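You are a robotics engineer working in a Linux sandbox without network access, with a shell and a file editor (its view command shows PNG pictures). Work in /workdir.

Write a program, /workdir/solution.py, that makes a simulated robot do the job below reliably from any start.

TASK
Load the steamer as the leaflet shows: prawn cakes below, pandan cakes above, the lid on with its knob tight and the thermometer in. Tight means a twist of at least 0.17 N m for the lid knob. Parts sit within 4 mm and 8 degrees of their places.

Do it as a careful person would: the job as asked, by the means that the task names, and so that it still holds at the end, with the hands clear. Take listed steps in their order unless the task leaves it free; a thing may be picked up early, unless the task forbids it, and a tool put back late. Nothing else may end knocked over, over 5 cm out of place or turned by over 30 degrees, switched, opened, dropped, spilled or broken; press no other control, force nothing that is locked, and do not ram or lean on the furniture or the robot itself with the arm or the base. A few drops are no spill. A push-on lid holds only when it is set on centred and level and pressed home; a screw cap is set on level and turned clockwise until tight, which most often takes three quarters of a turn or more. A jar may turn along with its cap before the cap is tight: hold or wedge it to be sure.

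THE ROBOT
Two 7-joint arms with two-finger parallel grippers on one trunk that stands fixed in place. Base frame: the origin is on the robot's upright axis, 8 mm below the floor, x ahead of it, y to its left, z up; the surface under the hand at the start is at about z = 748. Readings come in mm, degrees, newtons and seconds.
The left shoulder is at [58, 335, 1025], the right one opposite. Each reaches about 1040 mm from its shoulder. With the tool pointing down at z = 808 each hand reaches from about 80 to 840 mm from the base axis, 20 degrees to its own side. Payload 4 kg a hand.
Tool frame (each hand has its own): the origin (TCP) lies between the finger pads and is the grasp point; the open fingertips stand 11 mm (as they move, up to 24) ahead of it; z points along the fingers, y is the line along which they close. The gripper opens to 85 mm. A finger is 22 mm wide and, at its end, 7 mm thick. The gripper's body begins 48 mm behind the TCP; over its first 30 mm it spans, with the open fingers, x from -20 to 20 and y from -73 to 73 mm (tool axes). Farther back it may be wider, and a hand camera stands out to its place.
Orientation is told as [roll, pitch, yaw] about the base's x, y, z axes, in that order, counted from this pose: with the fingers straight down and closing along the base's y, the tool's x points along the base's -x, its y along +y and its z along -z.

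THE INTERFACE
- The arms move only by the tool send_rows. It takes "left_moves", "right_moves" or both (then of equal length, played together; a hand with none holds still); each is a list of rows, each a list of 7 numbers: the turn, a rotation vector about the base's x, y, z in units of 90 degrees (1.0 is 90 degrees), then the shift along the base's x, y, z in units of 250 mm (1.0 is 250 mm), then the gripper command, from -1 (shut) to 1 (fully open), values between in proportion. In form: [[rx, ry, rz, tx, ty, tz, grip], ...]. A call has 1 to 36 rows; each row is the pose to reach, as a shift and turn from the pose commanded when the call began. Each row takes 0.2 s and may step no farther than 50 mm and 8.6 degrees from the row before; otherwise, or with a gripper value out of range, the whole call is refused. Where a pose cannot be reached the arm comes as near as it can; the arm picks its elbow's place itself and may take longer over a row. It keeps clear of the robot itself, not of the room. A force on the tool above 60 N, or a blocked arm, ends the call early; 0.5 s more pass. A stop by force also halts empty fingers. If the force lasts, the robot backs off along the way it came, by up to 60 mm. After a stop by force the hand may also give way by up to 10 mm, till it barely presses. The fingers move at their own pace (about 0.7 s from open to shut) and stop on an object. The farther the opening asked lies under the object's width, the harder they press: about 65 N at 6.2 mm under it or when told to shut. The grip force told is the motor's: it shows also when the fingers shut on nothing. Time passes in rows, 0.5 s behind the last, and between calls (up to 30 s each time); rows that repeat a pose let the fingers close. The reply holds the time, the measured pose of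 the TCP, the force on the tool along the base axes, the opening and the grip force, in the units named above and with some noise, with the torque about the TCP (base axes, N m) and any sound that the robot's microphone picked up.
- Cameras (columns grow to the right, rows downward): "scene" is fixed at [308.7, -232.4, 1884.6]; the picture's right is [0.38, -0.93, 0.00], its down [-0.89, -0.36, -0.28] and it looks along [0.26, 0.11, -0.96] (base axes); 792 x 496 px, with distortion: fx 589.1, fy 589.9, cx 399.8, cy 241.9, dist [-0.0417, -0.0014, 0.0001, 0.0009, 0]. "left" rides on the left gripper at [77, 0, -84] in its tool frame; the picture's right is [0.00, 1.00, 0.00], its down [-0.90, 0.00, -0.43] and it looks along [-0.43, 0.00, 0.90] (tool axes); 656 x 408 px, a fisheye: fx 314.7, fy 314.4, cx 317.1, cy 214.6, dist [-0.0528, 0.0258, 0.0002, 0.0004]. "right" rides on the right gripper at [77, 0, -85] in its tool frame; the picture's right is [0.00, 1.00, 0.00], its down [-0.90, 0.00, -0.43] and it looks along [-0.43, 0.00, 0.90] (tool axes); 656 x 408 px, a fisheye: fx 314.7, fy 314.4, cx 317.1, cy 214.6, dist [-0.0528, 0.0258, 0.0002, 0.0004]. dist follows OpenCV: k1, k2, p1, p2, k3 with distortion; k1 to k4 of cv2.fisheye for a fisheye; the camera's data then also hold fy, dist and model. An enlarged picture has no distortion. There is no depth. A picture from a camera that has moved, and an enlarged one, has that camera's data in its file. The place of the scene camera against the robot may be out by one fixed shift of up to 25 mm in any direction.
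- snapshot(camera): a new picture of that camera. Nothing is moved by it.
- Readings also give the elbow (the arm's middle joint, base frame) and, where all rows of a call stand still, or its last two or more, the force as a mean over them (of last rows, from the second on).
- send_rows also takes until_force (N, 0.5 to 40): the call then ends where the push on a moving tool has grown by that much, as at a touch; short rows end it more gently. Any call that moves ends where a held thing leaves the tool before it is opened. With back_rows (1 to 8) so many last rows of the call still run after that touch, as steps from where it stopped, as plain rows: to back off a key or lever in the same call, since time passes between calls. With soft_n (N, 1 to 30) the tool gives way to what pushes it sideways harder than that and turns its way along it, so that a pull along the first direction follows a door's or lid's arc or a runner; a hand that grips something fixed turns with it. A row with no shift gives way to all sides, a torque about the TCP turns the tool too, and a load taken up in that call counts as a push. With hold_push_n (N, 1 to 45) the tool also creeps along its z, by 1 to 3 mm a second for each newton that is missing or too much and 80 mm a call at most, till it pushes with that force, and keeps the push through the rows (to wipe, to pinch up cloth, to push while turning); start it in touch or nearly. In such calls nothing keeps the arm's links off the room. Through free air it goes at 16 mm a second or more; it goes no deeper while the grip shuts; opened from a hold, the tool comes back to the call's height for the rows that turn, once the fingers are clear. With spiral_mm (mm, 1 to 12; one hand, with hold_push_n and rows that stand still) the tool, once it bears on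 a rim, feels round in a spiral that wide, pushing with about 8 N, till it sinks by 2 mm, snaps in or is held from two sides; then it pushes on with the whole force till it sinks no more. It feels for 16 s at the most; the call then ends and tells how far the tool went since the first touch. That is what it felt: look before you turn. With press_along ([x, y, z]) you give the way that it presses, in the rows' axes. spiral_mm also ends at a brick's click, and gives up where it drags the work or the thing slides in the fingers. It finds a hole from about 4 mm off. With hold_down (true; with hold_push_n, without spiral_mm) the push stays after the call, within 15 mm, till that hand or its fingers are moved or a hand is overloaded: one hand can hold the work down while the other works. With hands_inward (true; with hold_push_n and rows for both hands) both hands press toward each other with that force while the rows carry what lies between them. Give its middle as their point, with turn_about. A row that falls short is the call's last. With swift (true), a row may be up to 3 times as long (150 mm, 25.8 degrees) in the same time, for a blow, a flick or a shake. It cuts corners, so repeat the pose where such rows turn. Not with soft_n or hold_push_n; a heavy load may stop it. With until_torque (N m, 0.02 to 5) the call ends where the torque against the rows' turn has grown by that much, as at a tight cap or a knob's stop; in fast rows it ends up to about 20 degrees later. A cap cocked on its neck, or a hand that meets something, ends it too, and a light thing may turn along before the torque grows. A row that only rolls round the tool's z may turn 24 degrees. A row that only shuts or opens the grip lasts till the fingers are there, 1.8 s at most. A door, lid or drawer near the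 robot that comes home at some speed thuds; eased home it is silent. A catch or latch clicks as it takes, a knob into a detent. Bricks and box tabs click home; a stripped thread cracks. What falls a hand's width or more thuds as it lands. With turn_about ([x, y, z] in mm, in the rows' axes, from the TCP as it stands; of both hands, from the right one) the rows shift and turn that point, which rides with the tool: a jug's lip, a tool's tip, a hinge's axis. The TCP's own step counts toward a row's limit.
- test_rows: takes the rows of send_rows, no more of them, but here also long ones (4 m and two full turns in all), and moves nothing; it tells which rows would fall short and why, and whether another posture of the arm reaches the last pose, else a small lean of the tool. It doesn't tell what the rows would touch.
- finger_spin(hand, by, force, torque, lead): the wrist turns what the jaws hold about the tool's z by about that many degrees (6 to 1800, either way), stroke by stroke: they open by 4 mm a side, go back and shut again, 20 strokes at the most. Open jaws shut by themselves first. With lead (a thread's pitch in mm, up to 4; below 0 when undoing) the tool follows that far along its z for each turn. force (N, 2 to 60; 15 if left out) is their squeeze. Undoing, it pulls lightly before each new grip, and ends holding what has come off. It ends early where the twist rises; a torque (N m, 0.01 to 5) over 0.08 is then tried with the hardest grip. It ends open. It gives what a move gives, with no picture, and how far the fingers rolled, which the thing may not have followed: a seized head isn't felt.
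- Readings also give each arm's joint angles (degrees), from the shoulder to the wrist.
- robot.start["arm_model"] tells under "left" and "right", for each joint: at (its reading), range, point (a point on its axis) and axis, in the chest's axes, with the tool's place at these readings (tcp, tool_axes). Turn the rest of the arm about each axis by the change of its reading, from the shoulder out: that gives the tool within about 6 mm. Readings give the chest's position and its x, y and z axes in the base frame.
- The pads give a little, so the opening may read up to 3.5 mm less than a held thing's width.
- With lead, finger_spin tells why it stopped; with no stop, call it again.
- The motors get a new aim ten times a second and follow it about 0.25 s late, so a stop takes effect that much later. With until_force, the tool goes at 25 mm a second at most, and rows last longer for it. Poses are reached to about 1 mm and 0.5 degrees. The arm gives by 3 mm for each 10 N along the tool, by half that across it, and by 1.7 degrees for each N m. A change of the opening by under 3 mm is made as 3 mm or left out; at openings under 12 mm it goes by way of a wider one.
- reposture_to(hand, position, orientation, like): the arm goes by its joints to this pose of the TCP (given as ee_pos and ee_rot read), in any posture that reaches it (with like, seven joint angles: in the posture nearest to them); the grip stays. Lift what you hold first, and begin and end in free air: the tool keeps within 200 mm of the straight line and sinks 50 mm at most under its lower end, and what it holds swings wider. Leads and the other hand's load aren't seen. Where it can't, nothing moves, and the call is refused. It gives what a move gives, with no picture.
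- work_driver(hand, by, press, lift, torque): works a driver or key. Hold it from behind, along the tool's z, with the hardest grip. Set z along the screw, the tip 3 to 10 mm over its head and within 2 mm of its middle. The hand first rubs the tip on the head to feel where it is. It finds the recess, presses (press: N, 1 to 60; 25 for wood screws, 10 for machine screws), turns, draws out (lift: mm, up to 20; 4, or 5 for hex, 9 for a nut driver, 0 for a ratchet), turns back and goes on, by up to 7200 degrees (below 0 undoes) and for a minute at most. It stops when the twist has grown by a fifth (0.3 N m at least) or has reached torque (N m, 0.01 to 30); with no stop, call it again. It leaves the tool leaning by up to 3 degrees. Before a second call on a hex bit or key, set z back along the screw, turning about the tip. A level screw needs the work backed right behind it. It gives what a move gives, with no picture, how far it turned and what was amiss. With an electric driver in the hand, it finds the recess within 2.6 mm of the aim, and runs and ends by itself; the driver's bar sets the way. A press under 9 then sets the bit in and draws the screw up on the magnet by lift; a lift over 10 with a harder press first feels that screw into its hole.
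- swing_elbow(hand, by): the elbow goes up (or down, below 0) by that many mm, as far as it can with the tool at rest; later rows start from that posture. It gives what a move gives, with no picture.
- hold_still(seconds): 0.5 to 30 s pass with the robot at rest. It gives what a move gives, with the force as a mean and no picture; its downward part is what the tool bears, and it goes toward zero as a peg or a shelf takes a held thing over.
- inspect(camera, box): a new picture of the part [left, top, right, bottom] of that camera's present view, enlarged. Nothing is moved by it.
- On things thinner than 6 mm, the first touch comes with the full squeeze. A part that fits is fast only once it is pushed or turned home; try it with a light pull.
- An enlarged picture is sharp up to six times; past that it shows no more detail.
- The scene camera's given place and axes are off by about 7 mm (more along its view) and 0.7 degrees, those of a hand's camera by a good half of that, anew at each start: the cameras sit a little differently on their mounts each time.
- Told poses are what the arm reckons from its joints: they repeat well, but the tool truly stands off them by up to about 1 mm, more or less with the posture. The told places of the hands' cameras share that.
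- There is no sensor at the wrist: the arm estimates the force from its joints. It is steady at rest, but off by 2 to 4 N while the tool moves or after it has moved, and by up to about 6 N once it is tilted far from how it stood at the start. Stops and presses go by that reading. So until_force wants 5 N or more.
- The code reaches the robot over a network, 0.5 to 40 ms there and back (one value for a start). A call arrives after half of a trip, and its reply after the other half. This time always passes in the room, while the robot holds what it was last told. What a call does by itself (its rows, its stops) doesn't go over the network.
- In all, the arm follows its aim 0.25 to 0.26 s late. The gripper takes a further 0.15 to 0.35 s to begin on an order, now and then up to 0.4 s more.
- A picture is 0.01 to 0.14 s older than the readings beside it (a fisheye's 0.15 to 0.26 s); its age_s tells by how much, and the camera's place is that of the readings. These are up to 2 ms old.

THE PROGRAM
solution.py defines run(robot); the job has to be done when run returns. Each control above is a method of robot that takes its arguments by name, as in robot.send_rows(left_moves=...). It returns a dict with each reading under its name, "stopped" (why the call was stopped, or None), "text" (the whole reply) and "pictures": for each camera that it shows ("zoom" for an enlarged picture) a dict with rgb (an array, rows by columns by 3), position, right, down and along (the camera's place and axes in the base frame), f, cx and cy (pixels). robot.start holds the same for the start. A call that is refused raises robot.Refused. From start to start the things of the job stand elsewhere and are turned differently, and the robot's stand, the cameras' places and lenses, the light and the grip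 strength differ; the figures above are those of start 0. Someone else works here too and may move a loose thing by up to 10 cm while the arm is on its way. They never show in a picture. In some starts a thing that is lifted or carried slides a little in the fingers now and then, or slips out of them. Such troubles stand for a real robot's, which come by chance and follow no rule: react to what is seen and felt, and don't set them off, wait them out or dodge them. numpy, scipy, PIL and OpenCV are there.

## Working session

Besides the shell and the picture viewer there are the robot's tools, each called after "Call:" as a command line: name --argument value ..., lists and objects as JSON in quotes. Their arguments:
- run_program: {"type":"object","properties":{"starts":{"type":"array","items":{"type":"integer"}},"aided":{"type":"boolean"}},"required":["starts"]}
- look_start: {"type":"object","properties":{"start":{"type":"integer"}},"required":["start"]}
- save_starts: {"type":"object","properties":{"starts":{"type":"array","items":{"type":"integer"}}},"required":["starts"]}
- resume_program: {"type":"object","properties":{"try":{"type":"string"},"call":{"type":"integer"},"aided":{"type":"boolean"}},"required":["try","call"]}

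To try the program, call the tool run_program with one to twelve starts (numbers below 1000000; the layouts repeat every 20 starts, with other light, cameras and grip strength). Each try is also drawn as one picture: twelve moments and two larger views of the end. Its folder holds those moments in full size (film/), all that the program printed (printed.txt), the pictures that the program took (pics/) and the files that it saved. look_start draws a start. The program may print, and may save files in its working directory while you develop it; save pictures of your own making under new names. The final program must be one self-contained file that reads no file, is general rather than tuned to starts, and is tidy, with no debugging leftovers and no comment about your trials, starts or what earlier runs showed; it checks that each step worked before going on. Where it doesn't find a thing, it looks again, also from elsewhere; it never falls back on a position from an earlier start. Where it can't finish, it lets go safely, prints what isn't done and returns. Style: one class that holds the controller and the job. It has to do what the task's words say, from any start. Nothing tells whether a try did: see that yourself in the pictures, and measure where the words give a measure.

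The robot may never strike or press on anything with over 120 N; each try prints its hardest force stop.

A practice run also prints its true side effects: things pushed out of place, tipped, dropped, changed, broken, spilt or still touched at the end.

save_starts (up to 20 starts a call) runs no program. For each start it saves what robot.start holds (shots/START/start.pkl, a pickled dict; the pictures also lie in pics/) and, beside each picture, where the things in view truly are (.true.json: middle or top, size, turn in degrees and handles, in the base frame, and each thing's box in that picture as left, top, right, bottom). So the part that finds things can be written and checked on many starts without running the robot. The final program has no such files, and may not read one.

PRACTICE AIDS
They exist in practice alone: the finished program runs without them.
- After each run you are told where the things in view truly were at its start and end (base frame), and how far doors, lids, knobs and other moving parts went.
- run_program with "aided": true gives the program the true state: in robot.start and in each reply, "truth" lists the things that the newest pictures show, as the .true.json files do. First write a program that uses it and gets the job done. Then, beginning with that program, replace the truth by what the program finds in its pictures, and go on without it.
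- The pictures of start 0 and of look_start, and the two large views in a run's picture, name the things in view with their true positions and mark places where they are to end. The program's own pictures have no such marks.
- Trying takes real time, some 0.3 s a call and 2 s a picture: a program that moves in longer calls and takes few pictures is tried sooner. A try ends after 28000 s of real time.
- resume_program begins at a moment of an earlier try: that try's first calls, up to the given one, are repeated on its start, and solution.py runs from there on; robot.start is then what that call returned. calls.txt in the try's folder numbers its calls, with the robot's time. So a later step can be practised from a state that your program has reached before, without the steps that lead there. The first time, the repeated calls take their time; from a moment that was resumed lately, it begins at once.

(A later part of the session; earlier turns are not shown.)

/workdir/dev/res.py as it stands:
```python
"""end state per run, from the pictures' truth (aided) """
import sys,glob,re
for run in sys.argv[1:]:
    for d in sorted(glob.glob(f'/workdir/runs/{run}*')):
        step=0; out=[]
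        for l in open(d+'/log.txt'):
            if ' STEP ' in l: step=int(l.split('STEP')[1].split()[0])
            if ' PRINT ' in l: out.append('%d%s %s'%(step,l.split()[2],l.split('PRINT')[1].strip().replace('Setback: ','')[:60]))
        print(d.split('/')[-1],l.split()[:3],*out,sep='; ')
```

Call:
run_program --starts '[610,611,612,613,614,615,616,617,618,619,620,621]' --aided true

```text
start 610: the program ran to its end; ended at 950 s after 474 calls; force stops 0; side effects: none; picture: runs/076_start610/film.png
truly, at the start (base frame, mm): steamer pot middle [433.0, 2.0, 768.0], turned 96.0 degrees; steamer tier middle [581.0, 265.0, 753.0], turned -86.0 degrees; prawn rice cake middle [389.0, 381.0, 743.0], turned -162.0 degrees; prawn rice cake middle [326.0, 296.0, 743.0], turned -107.0 degrees; prawn rice cake middle [379.0, 149.0, 743.0], turned -82.0 degrees; prawn rice cake middle [436.0, 313.0, 743.0], turned -79.0 degrees; prawn rice cake middle [316.0, 447.0, 743.0], turned -1.0 degrees; steamer tier middle [592.0, -206.0, 753.0], turned -80.0 degrees; pandan rice cake middle [476.0, 461.0, 743.0], turned 110.0 degrees; pandan rice cake middle [324.0, 215.0, 743.0], turned 73.0 degrees; pandan rice cake middle [409.0, 223.0, 743.0], turned -84.0 degrees; pandan rice cake middle [366.0, -152.0, 743.0], turned 156.0 degrees; pandan rice cake middle [431.0, -258.0, 743.0], turned -33.0 degrees; steamer lid middle [463.0, -508.0, 756.0], turned 180.0 degrees; thermometer middle [770.0, -340.0, 747.0], turned -38.0 degrees; lid knob middle [715.0, -496.0, 742.0], turned -126.0 degrees
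truly, at the end (base frame, mm): steamer pot middle [433.0, 2.0, 768.0], turned 96.0 degrees; steamer tier middle [433.0, 1.0, 821.0], turned -84.0 degrees; prawn rice cake middle [411.0, 51.0, 818.0], turned 121.0 degrees; steamer tier middle [434.0, 0.0, 859.0], turned -84.0 degrees; pandan rice cake middle [381.0, -5.0, 856.0], turned 175.0 degrees; pandan rice cake middle [480.0, -27.0, 856.0], turned 67.0 degrees; pandan rice cake middle [413.0, 50.0, 856.0], turned -67.0 degrees; pandan rice cake middle [423.0, -51.0, 856.0], turned -79.0 degrees; pandan rice cake middle [473.0, 36.0, 856.0], turned -4.0 degrees; steamer lid middle [433.0, 1.0, 900.0], turned -87.0 degrees; thermometer middle [436.0, -55.0, 900.0], turned 45.0 degrees; lid knob middle [433.0, 1.0, 926.0], turned -81.0 degrees; thermometer rest middle [623.0, -428.0, 747.0], turned -85.0 degrees; slotted steel die middle [452.0, -696.0, 740.0], turned -85.0 degrees; wooden cradle middle [586.0, -783.0, 738.0], turned -85.0 degrees; brass die middle [456.0, -786.0, 740.0], turned -85.0 degrees
Setback: the prawn cake 6 is not where it was
The steamer is loaded.

start 611: the program ran to its end; ended at 855 s after 435 calls; force stops 0; side effects: none; picture: runs/076_start611/film.png
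truly, at the start (base frame, mm): steamer pot middle [498.0, 5.0, 780.0], turned -92.0 degrees; steamer tier middle [597.0, 260.0, 765.0], turned -93.0 degrees; prawn rice cake middle [446.0, 255.0, 755.0], turned -145.0 degrees; prawn rice cake middle [676.0, 423.0, 755.0], turned -2.0 degrees; prawn rice cake middle [424.0, 452.0, 755.0], turned -135.0 degrees; prawn rice cake middle [346.0, 196.0, 755.0], turned -95.0 degrees; prawn rice cake middle [328.0, 471.0, 755.0], turned -32.0 degrees; steamer tier middle [591.0, -220.0, 765.0], turned -85.0 degrees; pandan rice cake middle [400.0, 360.0, 755.0], turned 51.0 degrees; pandan rice cake middle [423.0, 166.0, 755.0], turned 124.0 degrees; pandan rice cake middle [542.0, 456.0, 755.0], turned -12.0 degrees; pandan rice cake middle [352.0, -154.0, 755.0], turned -96.0 degrees; pandan rice cake middle [410.0, -282.0, 755.0], turned -165.0 degrees; steamer lid middle [409.0, -453.0, 768.0], turned 10.0 degrees; thermometer middle [771.0, -322.0, 752.0], turned 15.0 degrees; lid knob middle [566.0, -490.0, 753.0], turned -61.0 degrees
truly, at the end (base frame, mm): steamer pot middle [498.0, 5.0, 780.0], turned -92.0 degrees; steamer tier middle [499.0, 4.0, 833.0], turned -91.0 degrees; prawn rice cake middle [484.0, 55.0, 830.0], turned -149.0 degrees; steamer tier middle [499.0, 4.0, 871.0], turned -92.0 degrees; pandan rice cake middle [445.0, 5.0, 868.0], turned 50.0 degrees; pandan rice cake middle [541.0, -29.0, 868.0], turned 99.0 degrees; pandan rice cake middle [484.0, 53.0, 868.0], turned -25.0 degrees; pandan rice cake middle [543.0, 33.0, 868.0], turned -98.0 degrees; pandan rice cake middle [481.0, -47.0, 868.0], turned -107.0 degrees; steamer lid middle [499.0, 3.0, 912.0], turned -93.0 degrees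; thermometer middle [495.0, -53.0, 912.0], turned 82.0 degrees; lid knob middle [499.0, 3.0, 937.0], turned 50.0 degrees; thermometer rest middle [587.0, -425.0, 759.0], turned -90.0 degrees; slotted steel die middle [391.0, -674.0, 752.0], turned -90.0 degrees; wooden cradle middle [516.0, -775.0, 750.0], turned -90.0 degrees; brass die middle [386.0, -764.0, 752.0], turned -90.0 degrees
Setback: the pandan cake 9 is not where it was
The steamer is loaded.

start 612: the program ran to its end; ended at 807 s after 423 calls; force stops 0; side effects: none; picture: runs/076_start612/film.png
truly, at the start (base frame, mm): steamer pot middle [584.0, -51.0, 774.0], turned -93.0 degrees; steamer tier middle [703.0, 163.0, 759.0], turned -7.0 degrees; prawn rice cake middle [454.0, 101.0, 749.0], turned -65.0 degrees; prawn rice cake middle [442.0, 418.0, 749.0], turned 172.0 degrees; prawn rice cake middle [536.0, 400.0, 749.0], turned 146.0 degrees; prawn rice cake middle [715.0, 331.0, 749.0], turned -140.0 degrees; prawn rice cake middle [466.0, 312.0, 749.0], turned 158.0 degrees; steamer tier middle [689.0, -273.0, 759.0], turned -90.0 degrees; pandan rice cake middle [555.0, 276.0, 749.0], turned -9.0 degrees; pandan rice cake middle [390.0, -32.0, 749.0], turned -121.0 degrees; pandan rice cake middle [538.0, 188.0, 749.0], turned -84.0 degrees; pandan rice cake middle [476.0, -198.0, 749.0], turned 105.0 degrees; pandan rice cake middle [510.0, -282.0, 749.0], turned 53.0 degrees; steamer lid middle [488.0, -477.0, 762.0], turned -92.0 degrees; thermometer middle [806.0, -479.0, 752.0], turned -135.0 degrees; lid knob middle [634.0, -410.0, 748.0], turned -153.0 degrees
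truly, at the end (base frame, mm): steamer pot middle [584.0, -51.0, 774.0], turned -93.0 degrees; steamer tier middle [583.0, -52.0, 827.0], turned -20.0 degrees; prawn rice cake middle [569.0, -1.0, 824.0], turned 143.0 degrees; steamer tier middle [583.0, -51.0, 865.0], turned -93.0 degrees; pandan rice cake middle [530.0, -49.0, 862.0], turned 0.0 degrees; pandan rice cake middle [569.0, 0.0, 862.0], turned -131.0 degrees; pandan rice cake middle [625.0, -84.0, 862.0], turned -114.0 degrees; pandan rice cake middle [626.0, -22.0, 862.0], turned 174.0 degrees; pandan rice cake middle [564.0, -100.0, 862.0], turned 170.0 degrees; steamer lid middle [583.0, -52.0, 906.0], turned -94.0 degrees; thermometer middle [579.0, -107.0, 906.0], turned 63.0 degrees; lid knob middle [583.0, -52.0, 932.0], turned -94.0 degrees; thermometer rest middle [653.0, -511.0, 753.0], turned -92.0 degrees; slotted steel die middle [448.0, -753.0, 746.0], turned -92.0 degrees
The steamer is loaded.

start 613: the program ran to its end; ended at 803 s after 419 calls; force stops 0; side effects: none; picture: runs/076_start613/film.png
truly, at the start (base frame, mm): steamer pot middle [540.0, 27.0, 782.0], turned -94.0 degrees; steamer tier middle [573.0, 263.0, 767.0], turned -84.0 degrees; prawn rice cake middle [596.0, 505.0, 757.0], turned 6.0 degrees; prawn rice cake middle [596.0, 415.0, 757.0], turned 60.0 degrees; prawn rice cake middle [449.0, 498.0, 757.0], turned -19.0 degrees; prawn rice cake middle [355.0, 463.0, 757.0], turned -120.0 degrees; prawn rice cake middle [462.0, 420.0, 757.0], turned -157.0 degrees; steamer tier middle [616.0, -196.0, 767.0], turned -86.0 degrees; pandan rice cake middle [359.0, 263.0, 757.0], turned -74.0 degrees; pandan rice cake middle [355.0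, 183.0, 757.0], turned 87.0 degrees; pandan rice cake middle [373.0, 361.0, 757.0], turned -77.0 degrees; pandan rice cake middle [449.0, -135.0, 757.0], turned -93.0 degrees; pandan rice cake middle [469.0, -212.0, 757.0], turned -106.0 degrees; steamer lid middle [492.0, -401.0, 770.0], turned -77.0 degrees; thermometer middle [828.0, -393.0, 755.0], turned 5.0 degrees; lid knob middle [675.0, -326.0, 756.0], turned -27.0 degrees
truly, at the end (base frame, mm): steamer pot middle [540.0, 27.0, 782.0], turned -94.0 degrees; steamer tier middle [538.0, 28.0, 835.0], turned -94.0 degrees; prawn rice cake middle [579.0, -6.0, 832.0], turned 128.0 degrees; steamer tier middle [540.0, 28.0, 873.0], turned -23.0 degrees; pandan rice cake middle [584.0, 55.0, 870.0], turned -66.0 degrees; pandan rice cake middle [580.0, -7.0, 870.0], turned 70.0 degrees; pandan rice cake middle [527.0, 79.0, 870.0], turned -154.0 degrees; pandan rice cake middle [487.0, 33.0, 870.0], turned -97.0 degrees; pandan rice cake middle [519.0, -21.0, 870.0], turned -74.0 degrees; steamer lid middle [539.0, 28.0, 914.0], turned -94.0 degrees; thermometer middle [535.0, -27.0, 914.0], turned 122.0 degrees; lid knob middle [539.0, 28.0, 940.0], turned -25.0 degrees; thermometer rest middle [643.0, -410.0, 766.0], turned -86.0 degrees; slotted steel die middle [467.0, -673.0, 754.0], turned -86.0 degrees; brass die middle [469.0, -764.0, 754.0], turned -86.0 degrees
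Setback: the lid slipped out of the right hand
The steamer is loaded.

start 614: the program ran to its end; ended at 765 s after 407 calls; force stops 0; side effects: none; picture: runs/076_start614/film.png
truly, at the start (base frame, mm): steamer pot middle [575.0, 102.0, 769.0], turned -84.0 degrees; steamer tier middle [619.0, 325.0, 754.0], turned 92.0 degrees; prawn rice cake middle [368.0, 564.0, 744.0], turned 77.0 degrees; prawn rice cake middle [373.0, 384.0, 744.0], turned -93.0 degrees; prawn rice cake middle [587.0, 483.0, 744.0], turned 110.0 degrees; prawn rice cake middle [455.0, 404.0, 744.0], turned -68.0 degrees; prawn rice cake middle [474.0, 524.0, 744.0], turned -81.0 degrees; steamer tier middle [645.0, -107.0, 754.0], turned -85.0 degrees; pandan rice cake middle [448.0, 257.0, 744.0], turned -81.0 degrees; pandan rice cake middle [358.0, 175.0, 744.0], turned 127.0 degrees; pandan rice cake middle [472.0, 332.0, 744.0], turned -85.0 degrees; pandan rice cake middle [453.0, -81.0, 744.0], turned -87.0 degrees; pandan rice cake middle [421.0, -176.0, 744.0], turned -4.0 degrees; steamer lid middle [506.0, -341.0, 757.0], turned 12.0 degrees; thermometer middle [491.0, -177.0, 747.0], turned 53.0 degrees; lid knob middle [801.0, -309.0, 743.0], turned 111.0 degrees
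truly, at the end (base frame, mm): steamer pot middle [575.0, 102.0, 769.0], turned -84.0 degrees; steamer tier middle [574.0, 104.0, 822.0], turned 59.0 degrees; prawn rice cake middle [553.0, 151.0, 819.0], turned -146.0 degrees; steamer tier middle [575.0, 104.0, 860.0], turned -85.0 degrees; pandan rice cake middle [621.0, 76.0, 857.0], turned -158.0 degrees; pandan rice cake middle [554.0, 151.0, 857.0], turned 13.0 degrees; pandan rice cake middle [615.0, 139.0, 857.0], turned -56.0 degrees; pandan rice cake middle [564.0, 51.0, 857.0], turned -57.0 degrees; pandan rice cake middle [524.0, 99.0, 857.0], turned -22.0 degrees; steamer lid middle [575.0, 103.0, 901.0], turned -84.0 degrees; thermometer middle [582.0, 48.0, 901.0], turned 105.0 degrees; lid knob middle [575.0, 103.0, 927.0], turned 147.0 degrees; thermometer rest middle [687.0, -327.0, 748.0], turned -85.0 degrees; slotted steel die middle [513.0, -592.0, 741.0], turned -85.0 degrees; brass die middle [515.0, -682.0, 741.0], turned -85.0 degrees
The steamer is loaded.

start 615: the program ran to its end; ended at 809 s after 425 calls; force stops 0; side effects: none; picture: runs/076_start615/film.png
truly, at the start (base frame, mm): steamer pot middle [573.0, -40.0, 772.0], turned -85.0 degrees; steamer tier middle [665.0, 233.0, 757.0], turned -88.0 degrees; prawn rice cake middle [432.0, 111.0, 747.0], turned -170.0 degrees; prawn rice cake middle [397.0, 307.0, 747.0], turned 26.0 degrees; prawn rice cake middle [430.0, 388.0, 747.0], turned 154.0 degrees; prawn rice cake middle [664.0, 419.0, 747.0], turned -28.0 degrees; prawn rice cake middle [584.0, 384.0, 747.0], turned -108.0 degrees; steamer tier middle [673.0, -256.0, 757.0], turned -88.0 degrees; pandan rice cake middle [518.0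, 208.0, 747.0], turned -68.0 degrees; pandan rice cake middle [508.0, 287.0, 747.0], turned -102.0 degrees; pandan rice cake middle [509.0, 123.0, 747.0], turned -169.0 degrees; pandan rice cake middle [519.0, -192.0, 747.0], turned -76.0 degrees; pandan rice cake middle [444.0, -230.0, 747.0], turned -29.0 degrees; steamer lid middle [547.0, -467.0, 760.0], turned -92.0 degrees; thermometer middle [878.0, -407.0, 750.0], turned -157.0 degrees; lid knob middle [773.0, -410.0, 746.0], turned -102.0 degrees
truly, at the end (base frame, mm): steamer pot middle [573.0, -40.0, 772.0], turned -85.0 degrees; steamer tier middle [575.0, -40.0, 825.0], turned -85.0 degrees; prawn rice cake middle [554.0, 9.0, 822.0], turned -35.0 degrees; steamer tier middle [574.0, -40.0, 863.0], turned -86.0 degrees; pandan rice cake middle [522.0, -44.0, 860.0], turned -35.0 degrees; pandan rice cake middle [554.0, 9.0, 860.0], turned -157.0 degrees; pandan rice cake middle [620.0, -68.0, 860.0], turned -177.0 degrees; pandan rice cake middle [562.0, -91.0, 860.0], turned 47.0 degrees; pandan rice cake middle [615.0, -4.0, 860.0], turned 35.0 degrees; steamer lid middle [574.0, -39.0, 904.0], turned -87.0 degrees; thermometer middle [576.0, -94.0, 904.0], turned 63.0 degrees; lid knob middle [574.0, -39.0, 930.0], turned -83.0 degrees; thermometer rest middle [694.0, -470.0, 756.0], turned -88.0 degrees; slotted steel die middle [508.0, -728.0, 744.0], turned -88.0 degrees; brass die middle [507.0, -818.0, 744.0], turned -88.0 degrees
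Setback: the prawn cake 3 slipped out of the left hand
The steamer is loaded.

start 616: the program ran to its end; ended at 813 s after 426 calls; force stops 0; side effects: none; picture: runs/076_start616/film.png
truly, at the start (base frame, mm): steamer pot middle [596.0, 47.0, 770.0], turned -82.0 degrees; steamer tier middle [658.0, 269.0, 755.0], turned -87.0 degrees; prawn rice cake middle [420.0, 224.0, 745.0], turned 91.0 degrees; prawn rice cake middle [398.0, 418.0, 745.0], turned -49.0 degrees; prawn rice cake middle [489.0, 360.0, 745.0], turned 115.0 degrees; prawn rice cake middle [568.0, 479.0, 745.0], turned 0.0 degrees; prawn rice cake middle [780.0, 441.0, 745.0], turned -63.0 degrees; steamer tier middle [696.0, -186.0, 755.0], turned -85.0 degrees; pandan rice cake middle [488.0, 447.0, 745.0], turned -102.0 degrees; pandan rice cake middle [405.0, 115.0, 745.0], turned 139.0 degrees; pandan rice cake middle [496.0, 226.0, 745.0], turned 83.0 degrees; pandan rice cake middle [527.0, -115.0, 745.0], turned 134.0 degrees; pandan rice cake middle [488.0, -217.0, 745.0], turned 46.0 degrees; steamer lid middle [530.0, -445.0, 758.0], turned -79.0 degrees; thermometer middle [818.0, -425.0, 753.0], turned 117.0 degrees; lid knob middle [764.0, -483.0, 743.0], turned 66.0 degrees
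truly, at the end (base frame, mm): steamer pot middle [596.0, 47.0, 770.0], turned -82.0 degrees; steamer tier middle [597.0, 47.0, 823.0], turned -82.0 degrees; prawn rice cake middle [635.0, 84.0, 820.0], turned 104.0 degrees; steamer tier middle [596.0, 48.0, 861.0], turned -83.0 degrees; pandan rice cake middle [574.0, 96.0, 858.0], turned -178.0 degrees; pandan rice cake middle [587.0, -3.0, 858.0], turned 147.0 degrees; pandan rice cake middle [635.0, 85.0, 858.0], turned 103.0 degrees; pandan rice cake middle [643.0, 23.0, 858.0], turned 82.0 degrees; pandan rice cake middle [544.0, 42.0, 858.0], turned 42.0 degrees; steamer lid middle [595.0, 48.0, 902.0], turned -83.0 degrees; thermometer middle [602.0, -7.0, 902.0], turned 32.0 degrees; lid knob middle [595.0, 48.0, 927.0], turned 113.0 degrees; thermometer rest middle [706.0, -397.0, 749.0], turned -87.0 degrees; slotted steel die middle [526.0, -658.0, 742.0], turned -87.0 degrees; brass die middle [526.0, -748.0, 742.0], turned -87.0 degrees
The steamer is loaded.

start 617: the program ran to its end; ended at 830 s after 455 calls; force stops 0; side effects: none; picture: runs/076_start617/film.png
truly, at the start (base frame, mm): steamer pot middle [563.0, -46.0, 774.0], turned -86.0 degrees; steamer tier middle [581.0, 193.0, 759.0], turned -86.0 degrees; prawn rice cake middle [367.0, 431.0, 749.0], turned -75.0 degrees; prawn rice cake middle [507.0, 418.0, 749.0], turned 66.0 degrees; prawn rice cake middle [613.0, 439.0, 749.0], turned 23.0 degrees; prawn rice cake middle [735.0, 374.0, 749.0], turned 105.0 degrees; prawn rice cake middle [529.0, 339.0, 749.0], turned -96.0 degrees; steamer tier middle [659.0, -269.0, 759.0], turned -87.0 degrees; pandan rice cake middle [425.0, 197.0, 749.0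], turned -79.0 degrees; pandan rice cake middle [405.0, 99.0, 749.0], turned 63.0 degrees; pandan rice cake middle [429.0, 280.0, 749.0], turned 147.0 degrees; pandan rice cake middle [435.0, -199.0, 749.0], turned 33.0 degrees; pandan rice cake middle [516.0, -305.0, 749.0], turned -94.0 degrees; steamer lid middle [490.0, -453.0, 762.0], turned -85.0 degrees; thermometer middle [676.0, -549.0, 752.0], turned 73.0 degrees; lid knob middle [753.0, -395.0, 748.0], turned 101.0 degrees
truly, at the end (base frame, mm): steamer pot middle [563.0, -46.0, 774.0], turned -86.0 degrees; steamer tier middle [562.0, -46.0, 827.0], turned -86.0 degrees; prawn rice cake middle [543.0, 4.0, 824.0], turned 15.0 degrees; steamer tier middle [564.0, -47.0, 865.0], turned -86.0 degrees; pandan rice cake middle [605.0, -12.0, 862.0], turned -16.0 degrees; pandan rice cake middle [511.0, -49.0, 862.0], turned 103.0 degrees; pandan rice cake middle [545.0, 2.0, 862.0], turned 91.0 degrees; pandan rice cake middle [551.0, -99.0, 862.0], turned 97.0 degrees; pandan rice cake middle [610.0, -75.0, 862.0], turned -161.0 degrees; steamer lid middle [563.0, -47.0, 906.0], turned -87.0 degrees; thermometer middle [566.0, -102.0, 906.0], turned 75.0 degrees; lid knob middle [563.0, -47.0, 932.0], turned 32.0 degrees; thermometer rest middle [677.0, -477.0, 758.0], turned 93.0 degrees; slotted steel die middle [497.0, -738.0, 746.0], turned -87.0 degrees; brass die middle [498.0, -828.0, 746.0], turned -87.0 degrees
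Setback: the lower tier is not where it was
Setback: the knob slipped out of the right hand
The steamer is loaded.

start 618: the program ran to its end; ended at 810 s after 431 calls; force stops 0; side effects: none; picture: runs/076_start618/film.png
truly, at the start (base frame, mm): steamer pot middle [456.0, -116.0, 783.0], turned -96.0 degrees; steamer tier middle [541.0, 96.0, 768.0], turned -94.0 degrees; prawn rice cake middle [351.0, 253.0, 758.0], turned 25.0 degrees; prawn rice cake middle [366.0, 79.0, 758.0], turned 178.0 degrees; prawn rice cake middle [460.0, 279.0, 758.0], turned -149.0 degrees; prawn rice cake middle [281.0, -94.0, 758.0], turned -83.0 degrees; prawn rice cake middle [362.0, 339.0, 758.0], turned 115.0 degrees; steamer tier middle [532.0, -363.0, 768.0], turned -91.0 degrees; pandan rice cake middle [698.0, 199.0, 758.0], turned -100.0 degrees; pandan rice cake middle [384.0, 164.0, 758.0], turned -35.0 degrees; pandan rice cake middle [288.0, 143.0, 758.0], turned 34.0 degrees; pandan rice cake middle [275.0, -174.0, 758.0], turned 77.0 degrees; pandan rice cake middle [294.0, -271.0, 758.0], turned -59.0 degrees; steamer lid middle [354.0, -462.0, 771.0], turned -91.0 degrees; thermometer middle [466.0, -641.0, 756.0], turned -69.0 degrees; lid knob middle [647.0, -515.0, 757.0], turned -149.0 degrees
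truly, at the end (base frame, mm): steamer pot middle [456.0, -116.0, 783.0], turned -96.0 degrees; steamer tier middle [456.0, -115.0, 836.0], turned -96.0 degrees; prawn rice cake middle [502.0, -89.0, 833.0], turned -156.0 degrees; steamer tier middle [458.0, -116.0, 874.0], turned -24.0 degrees; pandan rice cake middle [447.0, -65.0, 871.0], turned -166.0 degrees; pandan rice cake middle [405.0, -111.0, 871.0], turned -18.0 degrees; pandan rice cake middle [505.0, -90.0, 871.0], turned 64.0 degrees; pandan rice cake middle [437.0, -165.0, 871.0], turned 47.0 degrees; pandan rice cake middle [497.0, -152.0, 871.0], turned -90.0 degrees; steamer lid middle [457.0, -117.0, 915.0], turned -98.0 degrees; thermometer middle [450.0, -172.0, 915.0], turned 27.0 degrees; lid knob middle [457.0, -117.0, 941.0], turned -115.0 degrees; thermometer rest middle [520.0, -553.0, 762.0], turned -93.0 degrees; slotted steel die middle [312.0, -792.0, 755.0], turned -93.0 degrees; wooden cradle middle [431.0, -899.0, 753.0], turned -93.0 degrees
The steamer is loaded.

start 619: the program ran to its end; ended at 786 s after 413 calls; force stops 0; side effects: none; picture: runs/076_start619/film.png
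truly, at the start (base frame, mm): steamer pot middle [528.0, -111.0, 775.0], turned -90.0 degrees; steamer tier middle [668.0, 105.0, 760.0], turned -89.0 degrees; prawn rice cake middle [425.0, 300.0, 750.0], turned -96.0 degrees; prawn rice cake middle [410.0, 178.0, 750.0], turned 77.0 degrees; prawn rice cake middle [500.0, 335.0, 750.0], turned 5.0 degrees; prawn rice cake middle [679.0, 323.0, 750.0], turned 166.0 degrees; prawn rice cake middle [518.0, 247.0, 750.0], turned -62.0 degrees; steamer tier middle [634.0, -334.0, 760.0], turned -93.0 degrees; pandan rice cake middle [431.0, 377.0, 750.0], turned -5.0 degrees; pandan rice cake middle [484.0, 41.0, 750.0], turned 109.0 degrees; pandan rice cake middle [485.0, 153.0, 750.0], turned -99.0 degrees; pandan rice cake middle [495.0, -278.0, 750.0], turned -169.0 degrees; pandan rice cake middle [397.0, -342.0, 750.0], turned 81.0 degrees; steamer lid middle [484.0, -491.0, 763.0], turned -95.0 degrees; thermometer middle [600.0, -665.0, 747.0], turned -95.0 degrees; lid knob middle [716.0, -503.0, 749.0], turned 128.0 degrees
truly, at the end (base frame, mm): steamer pot middle [528.0, -111.0, 775.0], turned -90.0 degrees; steamer tier middle [528.0, -112.0, 828.0], turned -90.0 degrees; prawn rice cake middle [512.0, -164.0, 825.0], turned -74.0 degrees; steamer tier middle [530.0, -111.0, 866.0], turned -91.0 degrees; pandan rice cake middle [513.0, -162.0, 863.0], turned 126.0 degrees; pandan rice cake middle [574.0, -81.0, 863.0], turned -95.0 degrees; pandan rice cake middle [515.0, -60.0, 863.0], turned 177.0 degrees; pandan rice cake middle [573.0, -143.0, 863.0], turned -157.0 degrees; pandan rice cake middle [477.0, -110.0, 863.0], turned 80.0 degrees; steamer lid middle [530.0, -111.0, 907.0], turned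 -94.0 degrees; thermometer middle [526.0, -167.0, 907.0], turned 51.0 degrees; lid knob middle [530.0, -111.0, 933.0], turned 160.0 degrees; thermometer rest middle [635.0, -549.0, 754.0], turned -93.0 degrees; slotted steel die middle [428.0, -789.0, 747.0], turned -93.0 degrees; brass die middle [419.0, -879.0, 747.0], turned -93.0 degrees; wooden cradle middle [548.0, -895.0, 745.0], turned -93.0 degrees
The steamer is loaded.

start 620: the program ran to its end; ended at 780 s after 407 calls; force stops 0; side effects: none; picture: runs/076_start620/film.png
truly, at the start (base frame, mm): steamer pot middle [639.0, -21.0, 786.0], turned -94.0 degrees; steamer tier middle [719.0, 184.0, 771.0], turned -94.0 degrees; prawn rice cake middle [496.0, 289.0, 761.0], turned -134.0 degrees; prawn rice cake middle [708.0, 337.0, 761.0], turned -176.0 degrees; prawn rice cake middle [522.0, 420.0, 761.0], turned -156.0 degrees; prawn rice cake middle [577.0, 265.0, 761.0], turned -107.0 degrees; prawn rice cake middle [611.0, 401.0, 761.0], turned 155.0 degrees; steamer tier middle [696.0, -263.0, 771.0], turned -105.0 degrees; pandan rice cake middle [461.0, 48.0, 761.0], turned 47.0 degrees; pandan rice cake middle [538.0, 166.0, 761.0], turned -63.0 degrees; pandan rice cake middle [459.0, 141.0, 761.0], turned 2.0 degrees; pandan rice cake middle [453.0, -232.0, 761.0], turned -107.0 degrees; pandan rice cake middle [535.0, -274.0, 761.0], turned 101.0 degrees; steamer lid middle [522.0, -504.0, 774.0], turned 101.0 degrees; thermometer middle [778.0, -523.0, 764.0], turned -39.0 degrees; lid knob middle [748.0, -431.0, 760.0], turned 15.0 degrees
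truly, at the end (base frame, mm): steamer pot middle [639.0, -21.0, 786.0], turned -94.0 degrees; steamer tier middle [639.0, -21.0, 839.0], turned -94.0 degrees; prawn rice cake middle [586.0, -17.0, 836.0], turned -137.0 degrees; prawn rice cake middle [684.0, 7.0, 836.0], turned 116.0 degrees; steamer tier middle [639.0, -21.0, 877.0], turned -93.0 degrees; pandan rice cake middle [626.0, 31.0, 874.0], turned -114.0 degrees; pandan rice cake middle [586.0, -18.0, 874.0], turned 3.0 degrees; pandan rice cake middle [619.0, -71.0, 874.0], turned -53.0 degrees; pandan rice cake middle [680.0, -56.0, 874.0], turned -71.0 degrees; steamer lid middle [640.0, -21.0, 918.0], turned -94.0 degrees; thermometer middle [637.0, -77.0, 918.0], turned 112.0 degrees; lid knob middle [640.0, -21.0, 944.0], turned 28.0 degrees; thermometer rest middle [682.0, -483.0, 765.0], turned -94.0 degrees; slotted steel die middle [470.0, -719.0, 758.0], turned -94.0 degrees; brass die middle [459.0, -809.0, 758.0], turned -94.0 degrees
The steamer is loaded.

start 621: the program ran to its end; ended at 913 s after 461 calls; force stops 0; side effects: none; picture: runs/076_start621/film.png
truly, at the start (base frame, mm): steamer pot middle [549.0, -92.0, 773.0], turned -89.0 degrees; steamer tier middle [674.0, 254.0, 758.0], turned 50.0 degrees; prawn rice cake middle [484.0, 353.0, 748.0], turned -116.0 degrees; prawn rice cake middle [392.0, 282.0, 748.0], turned -96.0 degrees; prawn rice cake middle [490.0, 262.0, 748.0], turned 2.0 degrees; prawn rice cake middle [392.0, 137.0, 748.0], turned -18.0 degrees; prawn rice cake middle [437.0, 47.0, 748.0], turned -89.0 degrees; steamer tier middle [625.0, -300.0, 758.0], turned -90.0 degrees; pandan rice cake middle [606.0, 52.0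, 748.0], turned 8.0 degrees; pandan rice cake middle [491.0, 129.0, 748.0], turned 152.0 degrees; pandan rice cake middle [399.0, 402.0, 748.0], turned -51.0 degrees; pandan rice cake middle [463.0, -315.0, 748.0], turned 131.0 degrees; pandan rice cake middle [375.0, -288.0, 748.0], turned 145.0 degrees; steamer lid middle [468.0, -559.0, 761.0], turned 179.0 degrees; thermometer middle [641.0, -644.0, 752.0], turned -175.0 degrees; lid knob middle [741.0, -448.0, 747.0], turned -52.0 degrees
truly, at the end (base frame, mm): steamer pot middle [549.0, -92.0, 773.0], turned -89.0 degrees; steamer tier middle [550.0, -91.0, 826.0], turned -18.0 degrees; prawn rice cake middle [497.0, -91.0, 823.0], turned -84.0 degrees; prawn rice cake middle [534.0, -141.0, 823.0], turned -119.0 degrees; steamer tier middle [550.0, -92.0, 864.0], turned -91.0 degrees; pandan rice cake middle [592.0, -61.0, 861.0], turned -165.0 degrees; pandan rice cake middle [535.0, -39.0, 861.0], turned 102.0 degrees; pandan rice cake middle [534.0, -142.0, 861.0], turned 79.0 degrees; pandan rice cake middle [593.0, -122.0, 861.0], turned 94.0 degrees; pandan rice cake middle [497.0, -89.0, 861.0], turned 133.0 degrees; steamer lid middle [550.0, -94.0, 905.0], turned -90.0 degrees; thermometer middle [550.0, -150.0, 905.0], turned 87.0 degrees; lid knob middle [550.0, -94.0, 931.0], turned -14.0 degrees; thermometer rest middle [639.0, -514.0, 752.0], turned -90.0 degrees; slotted steel die middle [446.0, -766.0, 745.0], turned -90.0 degrees; brass die middle [441.0, -856.0, 745.0], turned -90.0 degrees
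Setback: the prawn cake 6 slipped out of the left hand
The steamer is loaded.
```

```bash
cd /workdir; python3 dev/res.py 076; cd dev; export OMP_NUM_THREADS=1; python3 w1.py 076 2>&1 | tail -30; for d in ../runs/076*; do echo $d $(awk '/STEP 10/,/STEP 11/' $d/log.txt | grep -c close_on); done
```

```text
076_start610; ['1437', '950', '#474']; 4#74 the prawn cake 6 is not where it was; 12#474 The steamer is loaded.
076_start611; ['1333', '855', '#435']; 6#198 the pandan cake 9 is not where it was; 12#435 The steamer is loaded.
076_start612; ['1117', '807', '#423']; 12#423 The steamer is loaded.
076_start613; ['1176', '803', '#419']; 7#255 the lid slipped out of the right hand; 12#419 The steamer is loaded.
076_start614; ['1170', '765', '#407']; 12#407 The steamer is loaded.
076_start615; ['1133', '809', '#425']; 4#85 the prawn cake 3 slipped out of the left hand; 12#425 The steamer is loaded.
076_start616; ['1056', '813', '#426']; 12#426 The steamer is loaded.
076_start617; ['1140', '830', '#455']; 3#55 the lower tier is not where it was; 8#293 the knob slipped out of the right hand; 12#455 The steamer is loaded.
076_start618; ['1170', '810', '#431']; 12#431 The steamer is loaded.
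076_start619; ['1130', '786', '#413']; 12#413 The steamer is loaded.
076_start620; ['1050', '780', '#407']; 12#407 The steamer is loaded.
076_start621; ['1486', '913', '#461']; 4#86 the prawn cake 6 slipped out of the left hand; 12#461 The steamer is loaded.
5 12
6 12
7 12
8 12
9 12
10 12 076_621:look_at:pa-5,pa-2
11 12
../runs/076_start610 0
../runs/076_start611 0
../runs/076_start612 0
../runs/076_start613 0
../runs/076_start614 0
../runs/076_start615 0
../runs/076_start616 0
../runs/076_start617 0
../runs/076_start618 0
../runs/076_start619 0
../runs/076_start620 0
../runs/076_start621 0
```

```bash
cd /workdir/dev; sed -n 215,395p p1.py
```

```text
    else:
        side = side / np.maximum(depth, 1)
    return pic["cx"] + pic["f"] * side.real + 1j * (pic["cy"] + pic.get("fy", pic["f"]) * side.imag)


def ray(pic, pixel):
    side = (pixel.real - pic["cx"]) / pic["f"] + 1j * (pixel.imag - pic["cy"]) / pic.get("fy", pic["f"])
    if pic.get("model") == "fisheye":
        off_axis = abs(side)
        for _ in range(6):
            off_axis = abs(side) / fisheye_stretch(pic, off_axis)
        side *= np.tan(off_axis) / (abs(side) + 1e-9)
    return unit(pic["along"] + side.real * pic["right"] + side.imag * pic["down"])


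def sample(image, pixels):
    pixels = np.atleast_2d(pixels)
    return cv2.remap(image, np.float32(pixels.real), np.float32(pixels.imag), cv2.INTER_LINEAR)


def in_sight(pic, points):
    """Whether points lie in the picture and are not behind the fingers of the hand that took it."""
    pixels = project(pic, points)
    rows, columns = pic["rgb"].shape[:2]
    seen = (abs(pixels.real - columns / 2) < columns / 2 - 4) & (abs(pixels.imag - rows / 2) < rows / 2 - 4)
    seen &= unit(points - pic["position"]) @ pic["along"] > 0.53
    tcp, axes, opening = pic["hand"]
    eye, local = (pic["position"] - tcp) @ axes, (points - tcp) @ axes
    for x in (11, 0, -11):
        share = (eye[0] - x) / np.maximum(eye[0] - local[..., 0], 1)
        y, z = (eye[k] + share * (local[..., k] - eye[k]) for k in (1, 2))
        finger = (abs(abs(y) - opening / 2 - 7) < 8.5) & (z < fingertip(opening) + 2)
        seen &= (share > 1) | ~(finger | (z < -8) & (abs(y) > opening / 2 + z + 8))
    return seen


def fingertip(opening):
    return np.interp(opening, [0, 34, 48, 70, 85], [24, 22.5, 20.5, 16, 11])


def edge_field(rgb):
    """Squared step in log brightness at each pixel, with twice the direction across the edge as its phase."""
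    light = cv2.GaussianBlur(np.log(np.float32(rgb) + 12), (0, 0), 0.9)
    slope = cv2.Sobel(light, -1, 1, 0) + 1j * cv2.Sobel(light, -1, 0, 1)
    return (slope * slope).mean(2) / 6


def edges_at(pic, shrink):
    if shrink not in pic:
        small = cv2.resize(pic["rgb"], None, fx=1 / shrink, fy=1 / shrink, interpolation=cv2.INTER_AREA)
        pic[shrink] = edge_field(small)
    return pic[shrink]


def shrink_for(pic, at, grain):
    """By how much to shrink the picture for pixels of about that many mm."""
    return max(1, round(grain * pic["f"] / norm(at - pic["position"])))


def outline(pic, shape, at, axes):
    """The visible edge points of a part, their pixels, and the directions across the edges."""
    rows = np.vstack([shape.edges, shape.contour((pic["position"] - at) @ axes)]) if shape.contour else shape.edges
    points, tangents = at + rows[:, :3] @ axes.T, rows[:, 3:] @ axes.T
    seen = in_sight(pic, points)
    pixels = project(pic, points[seen])
    along = project(pic, points[seen] + 0.1 * tangents[seen]) - pixels
    return points[seen], pixels, 1j * along / (abs(along) + 1e-12), len(points)


def shares(across, total):
    """How much each visible outline point counts: all directions alike, so that wood grain matches nothing."""
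    weights = 1.01 - (across ** 2 * np.conj(across ** 2).mean()).real
    return weights / weights.sum() * min(1, 2 * len(across) / total)


def search(pic, shape, poses, span, plane=Z):
    """For each pose, the place within span of it, in the given plane, where the outline matches best."""
    shrink = shrink_for(pic, poses[0][0], shape.grain)
    reach = int(span * pic["f"] / norm(poses[0][0] - pic["position"]) / shrink) + 1
    field = edges_at(pic, shrink)
    field = np.pad(field / (abs(field) + 0.015), reach + 1)
    windows = np.lib.stride_tricks.sliding_window_view(field, (2 * reach + 1,) * 2)
    results = []
    for at, axes in poses:
        points, pixels, across, total = outline(pic, shape, at, axes)
        if len(points) > 8:
            small = (pixels + 0.5 + 0.5j) / shrink
            patches = windows[small.imag.astype(int) + 1, small.real.astype(int) + 1]
            votes = np.tensordot(np.conj(across) ** 2 * shares(across, total), patches, 1).real
            row, column = np.unravel_index(votes.argmax(), votes.shape)
            middle = points.mean(0)
            sight = ray(pic, project(pic, middle) + shrink * (column - reach + 1j * (row - reach)))
            moved = pic["position"] + sight * ((middle - pic["position"]) @ plane) / (sight @ plane)
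            results.append(Found(shape, at + moved - middle, axes, votes.max()))
    return sorted(results, key=lambda f: -f.score)


def edges_across(pic, pixels, across, shrink):
    """The edge field at these pixels, turned so that an edge of the expected direction is real and positive."""
    field, spots = edges_at(pic, shrink), (pixels + 0.5 + 0.5j) / shrink - 0.5 - 0.5j
    return (sample(field.real, spots) + 1j * sample(field.imag, spots)) * np.conj(across) ** 2


def nearest_edges(pic, pixels, across, shrink):
    """How far across each outline point the likeliest edge lies, in pixels, and how clear it is (0 to 1)."""
    steps = np.arange(-4, 4.1, 0.5)
    values = edges_across(pic, pixels[:, None] + across[:, None] * steps, across[:, None], shrink)
    strength = np.sqrt(np.maximum(2 * values.real - abs(values), 0))
    before, here, after = strength[:, :-4], strength[:, 2:-2], strength[:, 4:]
    peak = (here >= strength[:, 1:-3]) & (here >= strength[:, 3:-1])
    clear = peak * here / (here + 0.06)
    best = (clear * np.exp(-steps[2:-2] ** 2 / 12)).argmax(1)
    before, here, after, clear = (v[np.arange(len(best)), best] for v in (before, here, after, clear))
    between = np.clip((after - before) / (4 * here - 2 * before - 2 * after + 1e-6), -0.5, 0.5)
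    return shrink * (steps[2:-2][best] + between), clear


def agreement(pic, shape, at, axes):
    """How well a part's outline agrees with the picture's edges: near 1 when it is there, near 0 when not."""
    _, pixels, across, total = outline(pic, shape, at, axes)
    if len(pixels) < 8:
        return 0
    values = edges_across(pic, pixels, across, shrink_for(pic, at, shape.grain / 2))[0]
    return (values.real / (abs(values) + 0.005)) @ shares(across, total)


def refine(pics, shape, at, axes, free, frame=UPRIGHT):
    """Moves a part's outline onto the edges, by the free shifts and turns along the frame's axes."""
    for grain in shape.grain / np.repeat([1, 2, 4], 4):
        matrix, pull = 0.02 * np.eye(len(free)), np.zeros(len(free))
        for pic in pics:
            points, pixels, across, _ = outline(pic, shape, at, axes)
            if len(points) < 8:
                continue
            shrink, size = shrink_for(pic, at, grain), norm(at - pic["position"]) / pic["f"]
            gap, clear = nearest_edges(pic, pixels, across, shrink)
            nudges = [frame[:, k] if k < 3 else np.radians(np.cross(frame[:, k - 3], points - at)) for k in free]
            slopes = size * np.array([((project(pic, points + n) - pixels) / across).real for n in nudges])
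            weighted = slopes * clear / (1 + (gap / shrink / 1.5) ** 4)
            matrix, pull = matrix + weighted @ slopes.T, pull + weighted @ gap * size
        step = np.zeros(6)
        step[free] = np.linalg.solve(matrix, pull)
        at, axes = at + frame @ step[:3], turn(frame @ step[3:]) @ axes
    return Found(shape, at, axes, np.mean([agreement(pic, shape, at, axes) for pic in pics]))


def fit(pic, shape, poses, span, free, frame=UPRIGHT, tries=1):
    """The best fit of a part near any of these poses."""
    rough = search(pic, shape, poses, span, frame[:, 2])
    fits = [refine([pic], shape, f.at, f.axes, free, frame) for f in rough[:tries]]
    return max(fits, key=lambda f: f.score, default=Found(shape, *poses[0], 0))


def plan_view(pic, z, grain):
    """The picture laid onto the level z, the point under each of its pixels, and which of them are seen."""
    steps = np.arange(-1.3, 1.3, grain / (pic["position"][2] - z)) * (pic["position"][2] - z)
    points = flat(pic["position"]) + Z * z + X * steps[None, :, None] + Y * steps[:, None, None]
    return sample(pic["rgb"], project(pic, points)), points, in_sight(pic, points)


def peaks(votes, points, apart, least):
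    top = (votes == cv2.dilate(votes, np.ones((int(apart),) * 2))) & (votes > least)
    return points[top][np.argsort(-votes[top])]


def circles(pic, radius, z, least):
    """Middles of level circles of that radius at that height, the clearest first."""
    grain = 1.2 if radius < 50 else 2.5
    view, points, seen = plan_view(pic, z, grain)
    field = edge_field(view) * seen
    field /= abs(field) + 0.03
    steps = np.arange(-int(radius / grain) - 3, int(radius / grain) + 4)
    spokes = steps[None, :] + 1j * steps[:, None]
    mask = np.exp(-(abs(spokes) - radius / grain) ** 2 + 2j * np.angle(spokes))
    mask /= abs(mask).sum()
    votes = cv2.filter2D(field.real, -1, mask.real) + cv2.filter2D(field.imag, -1, mask.imag)
    return peaks(votes, points, radius / grain, least)
```

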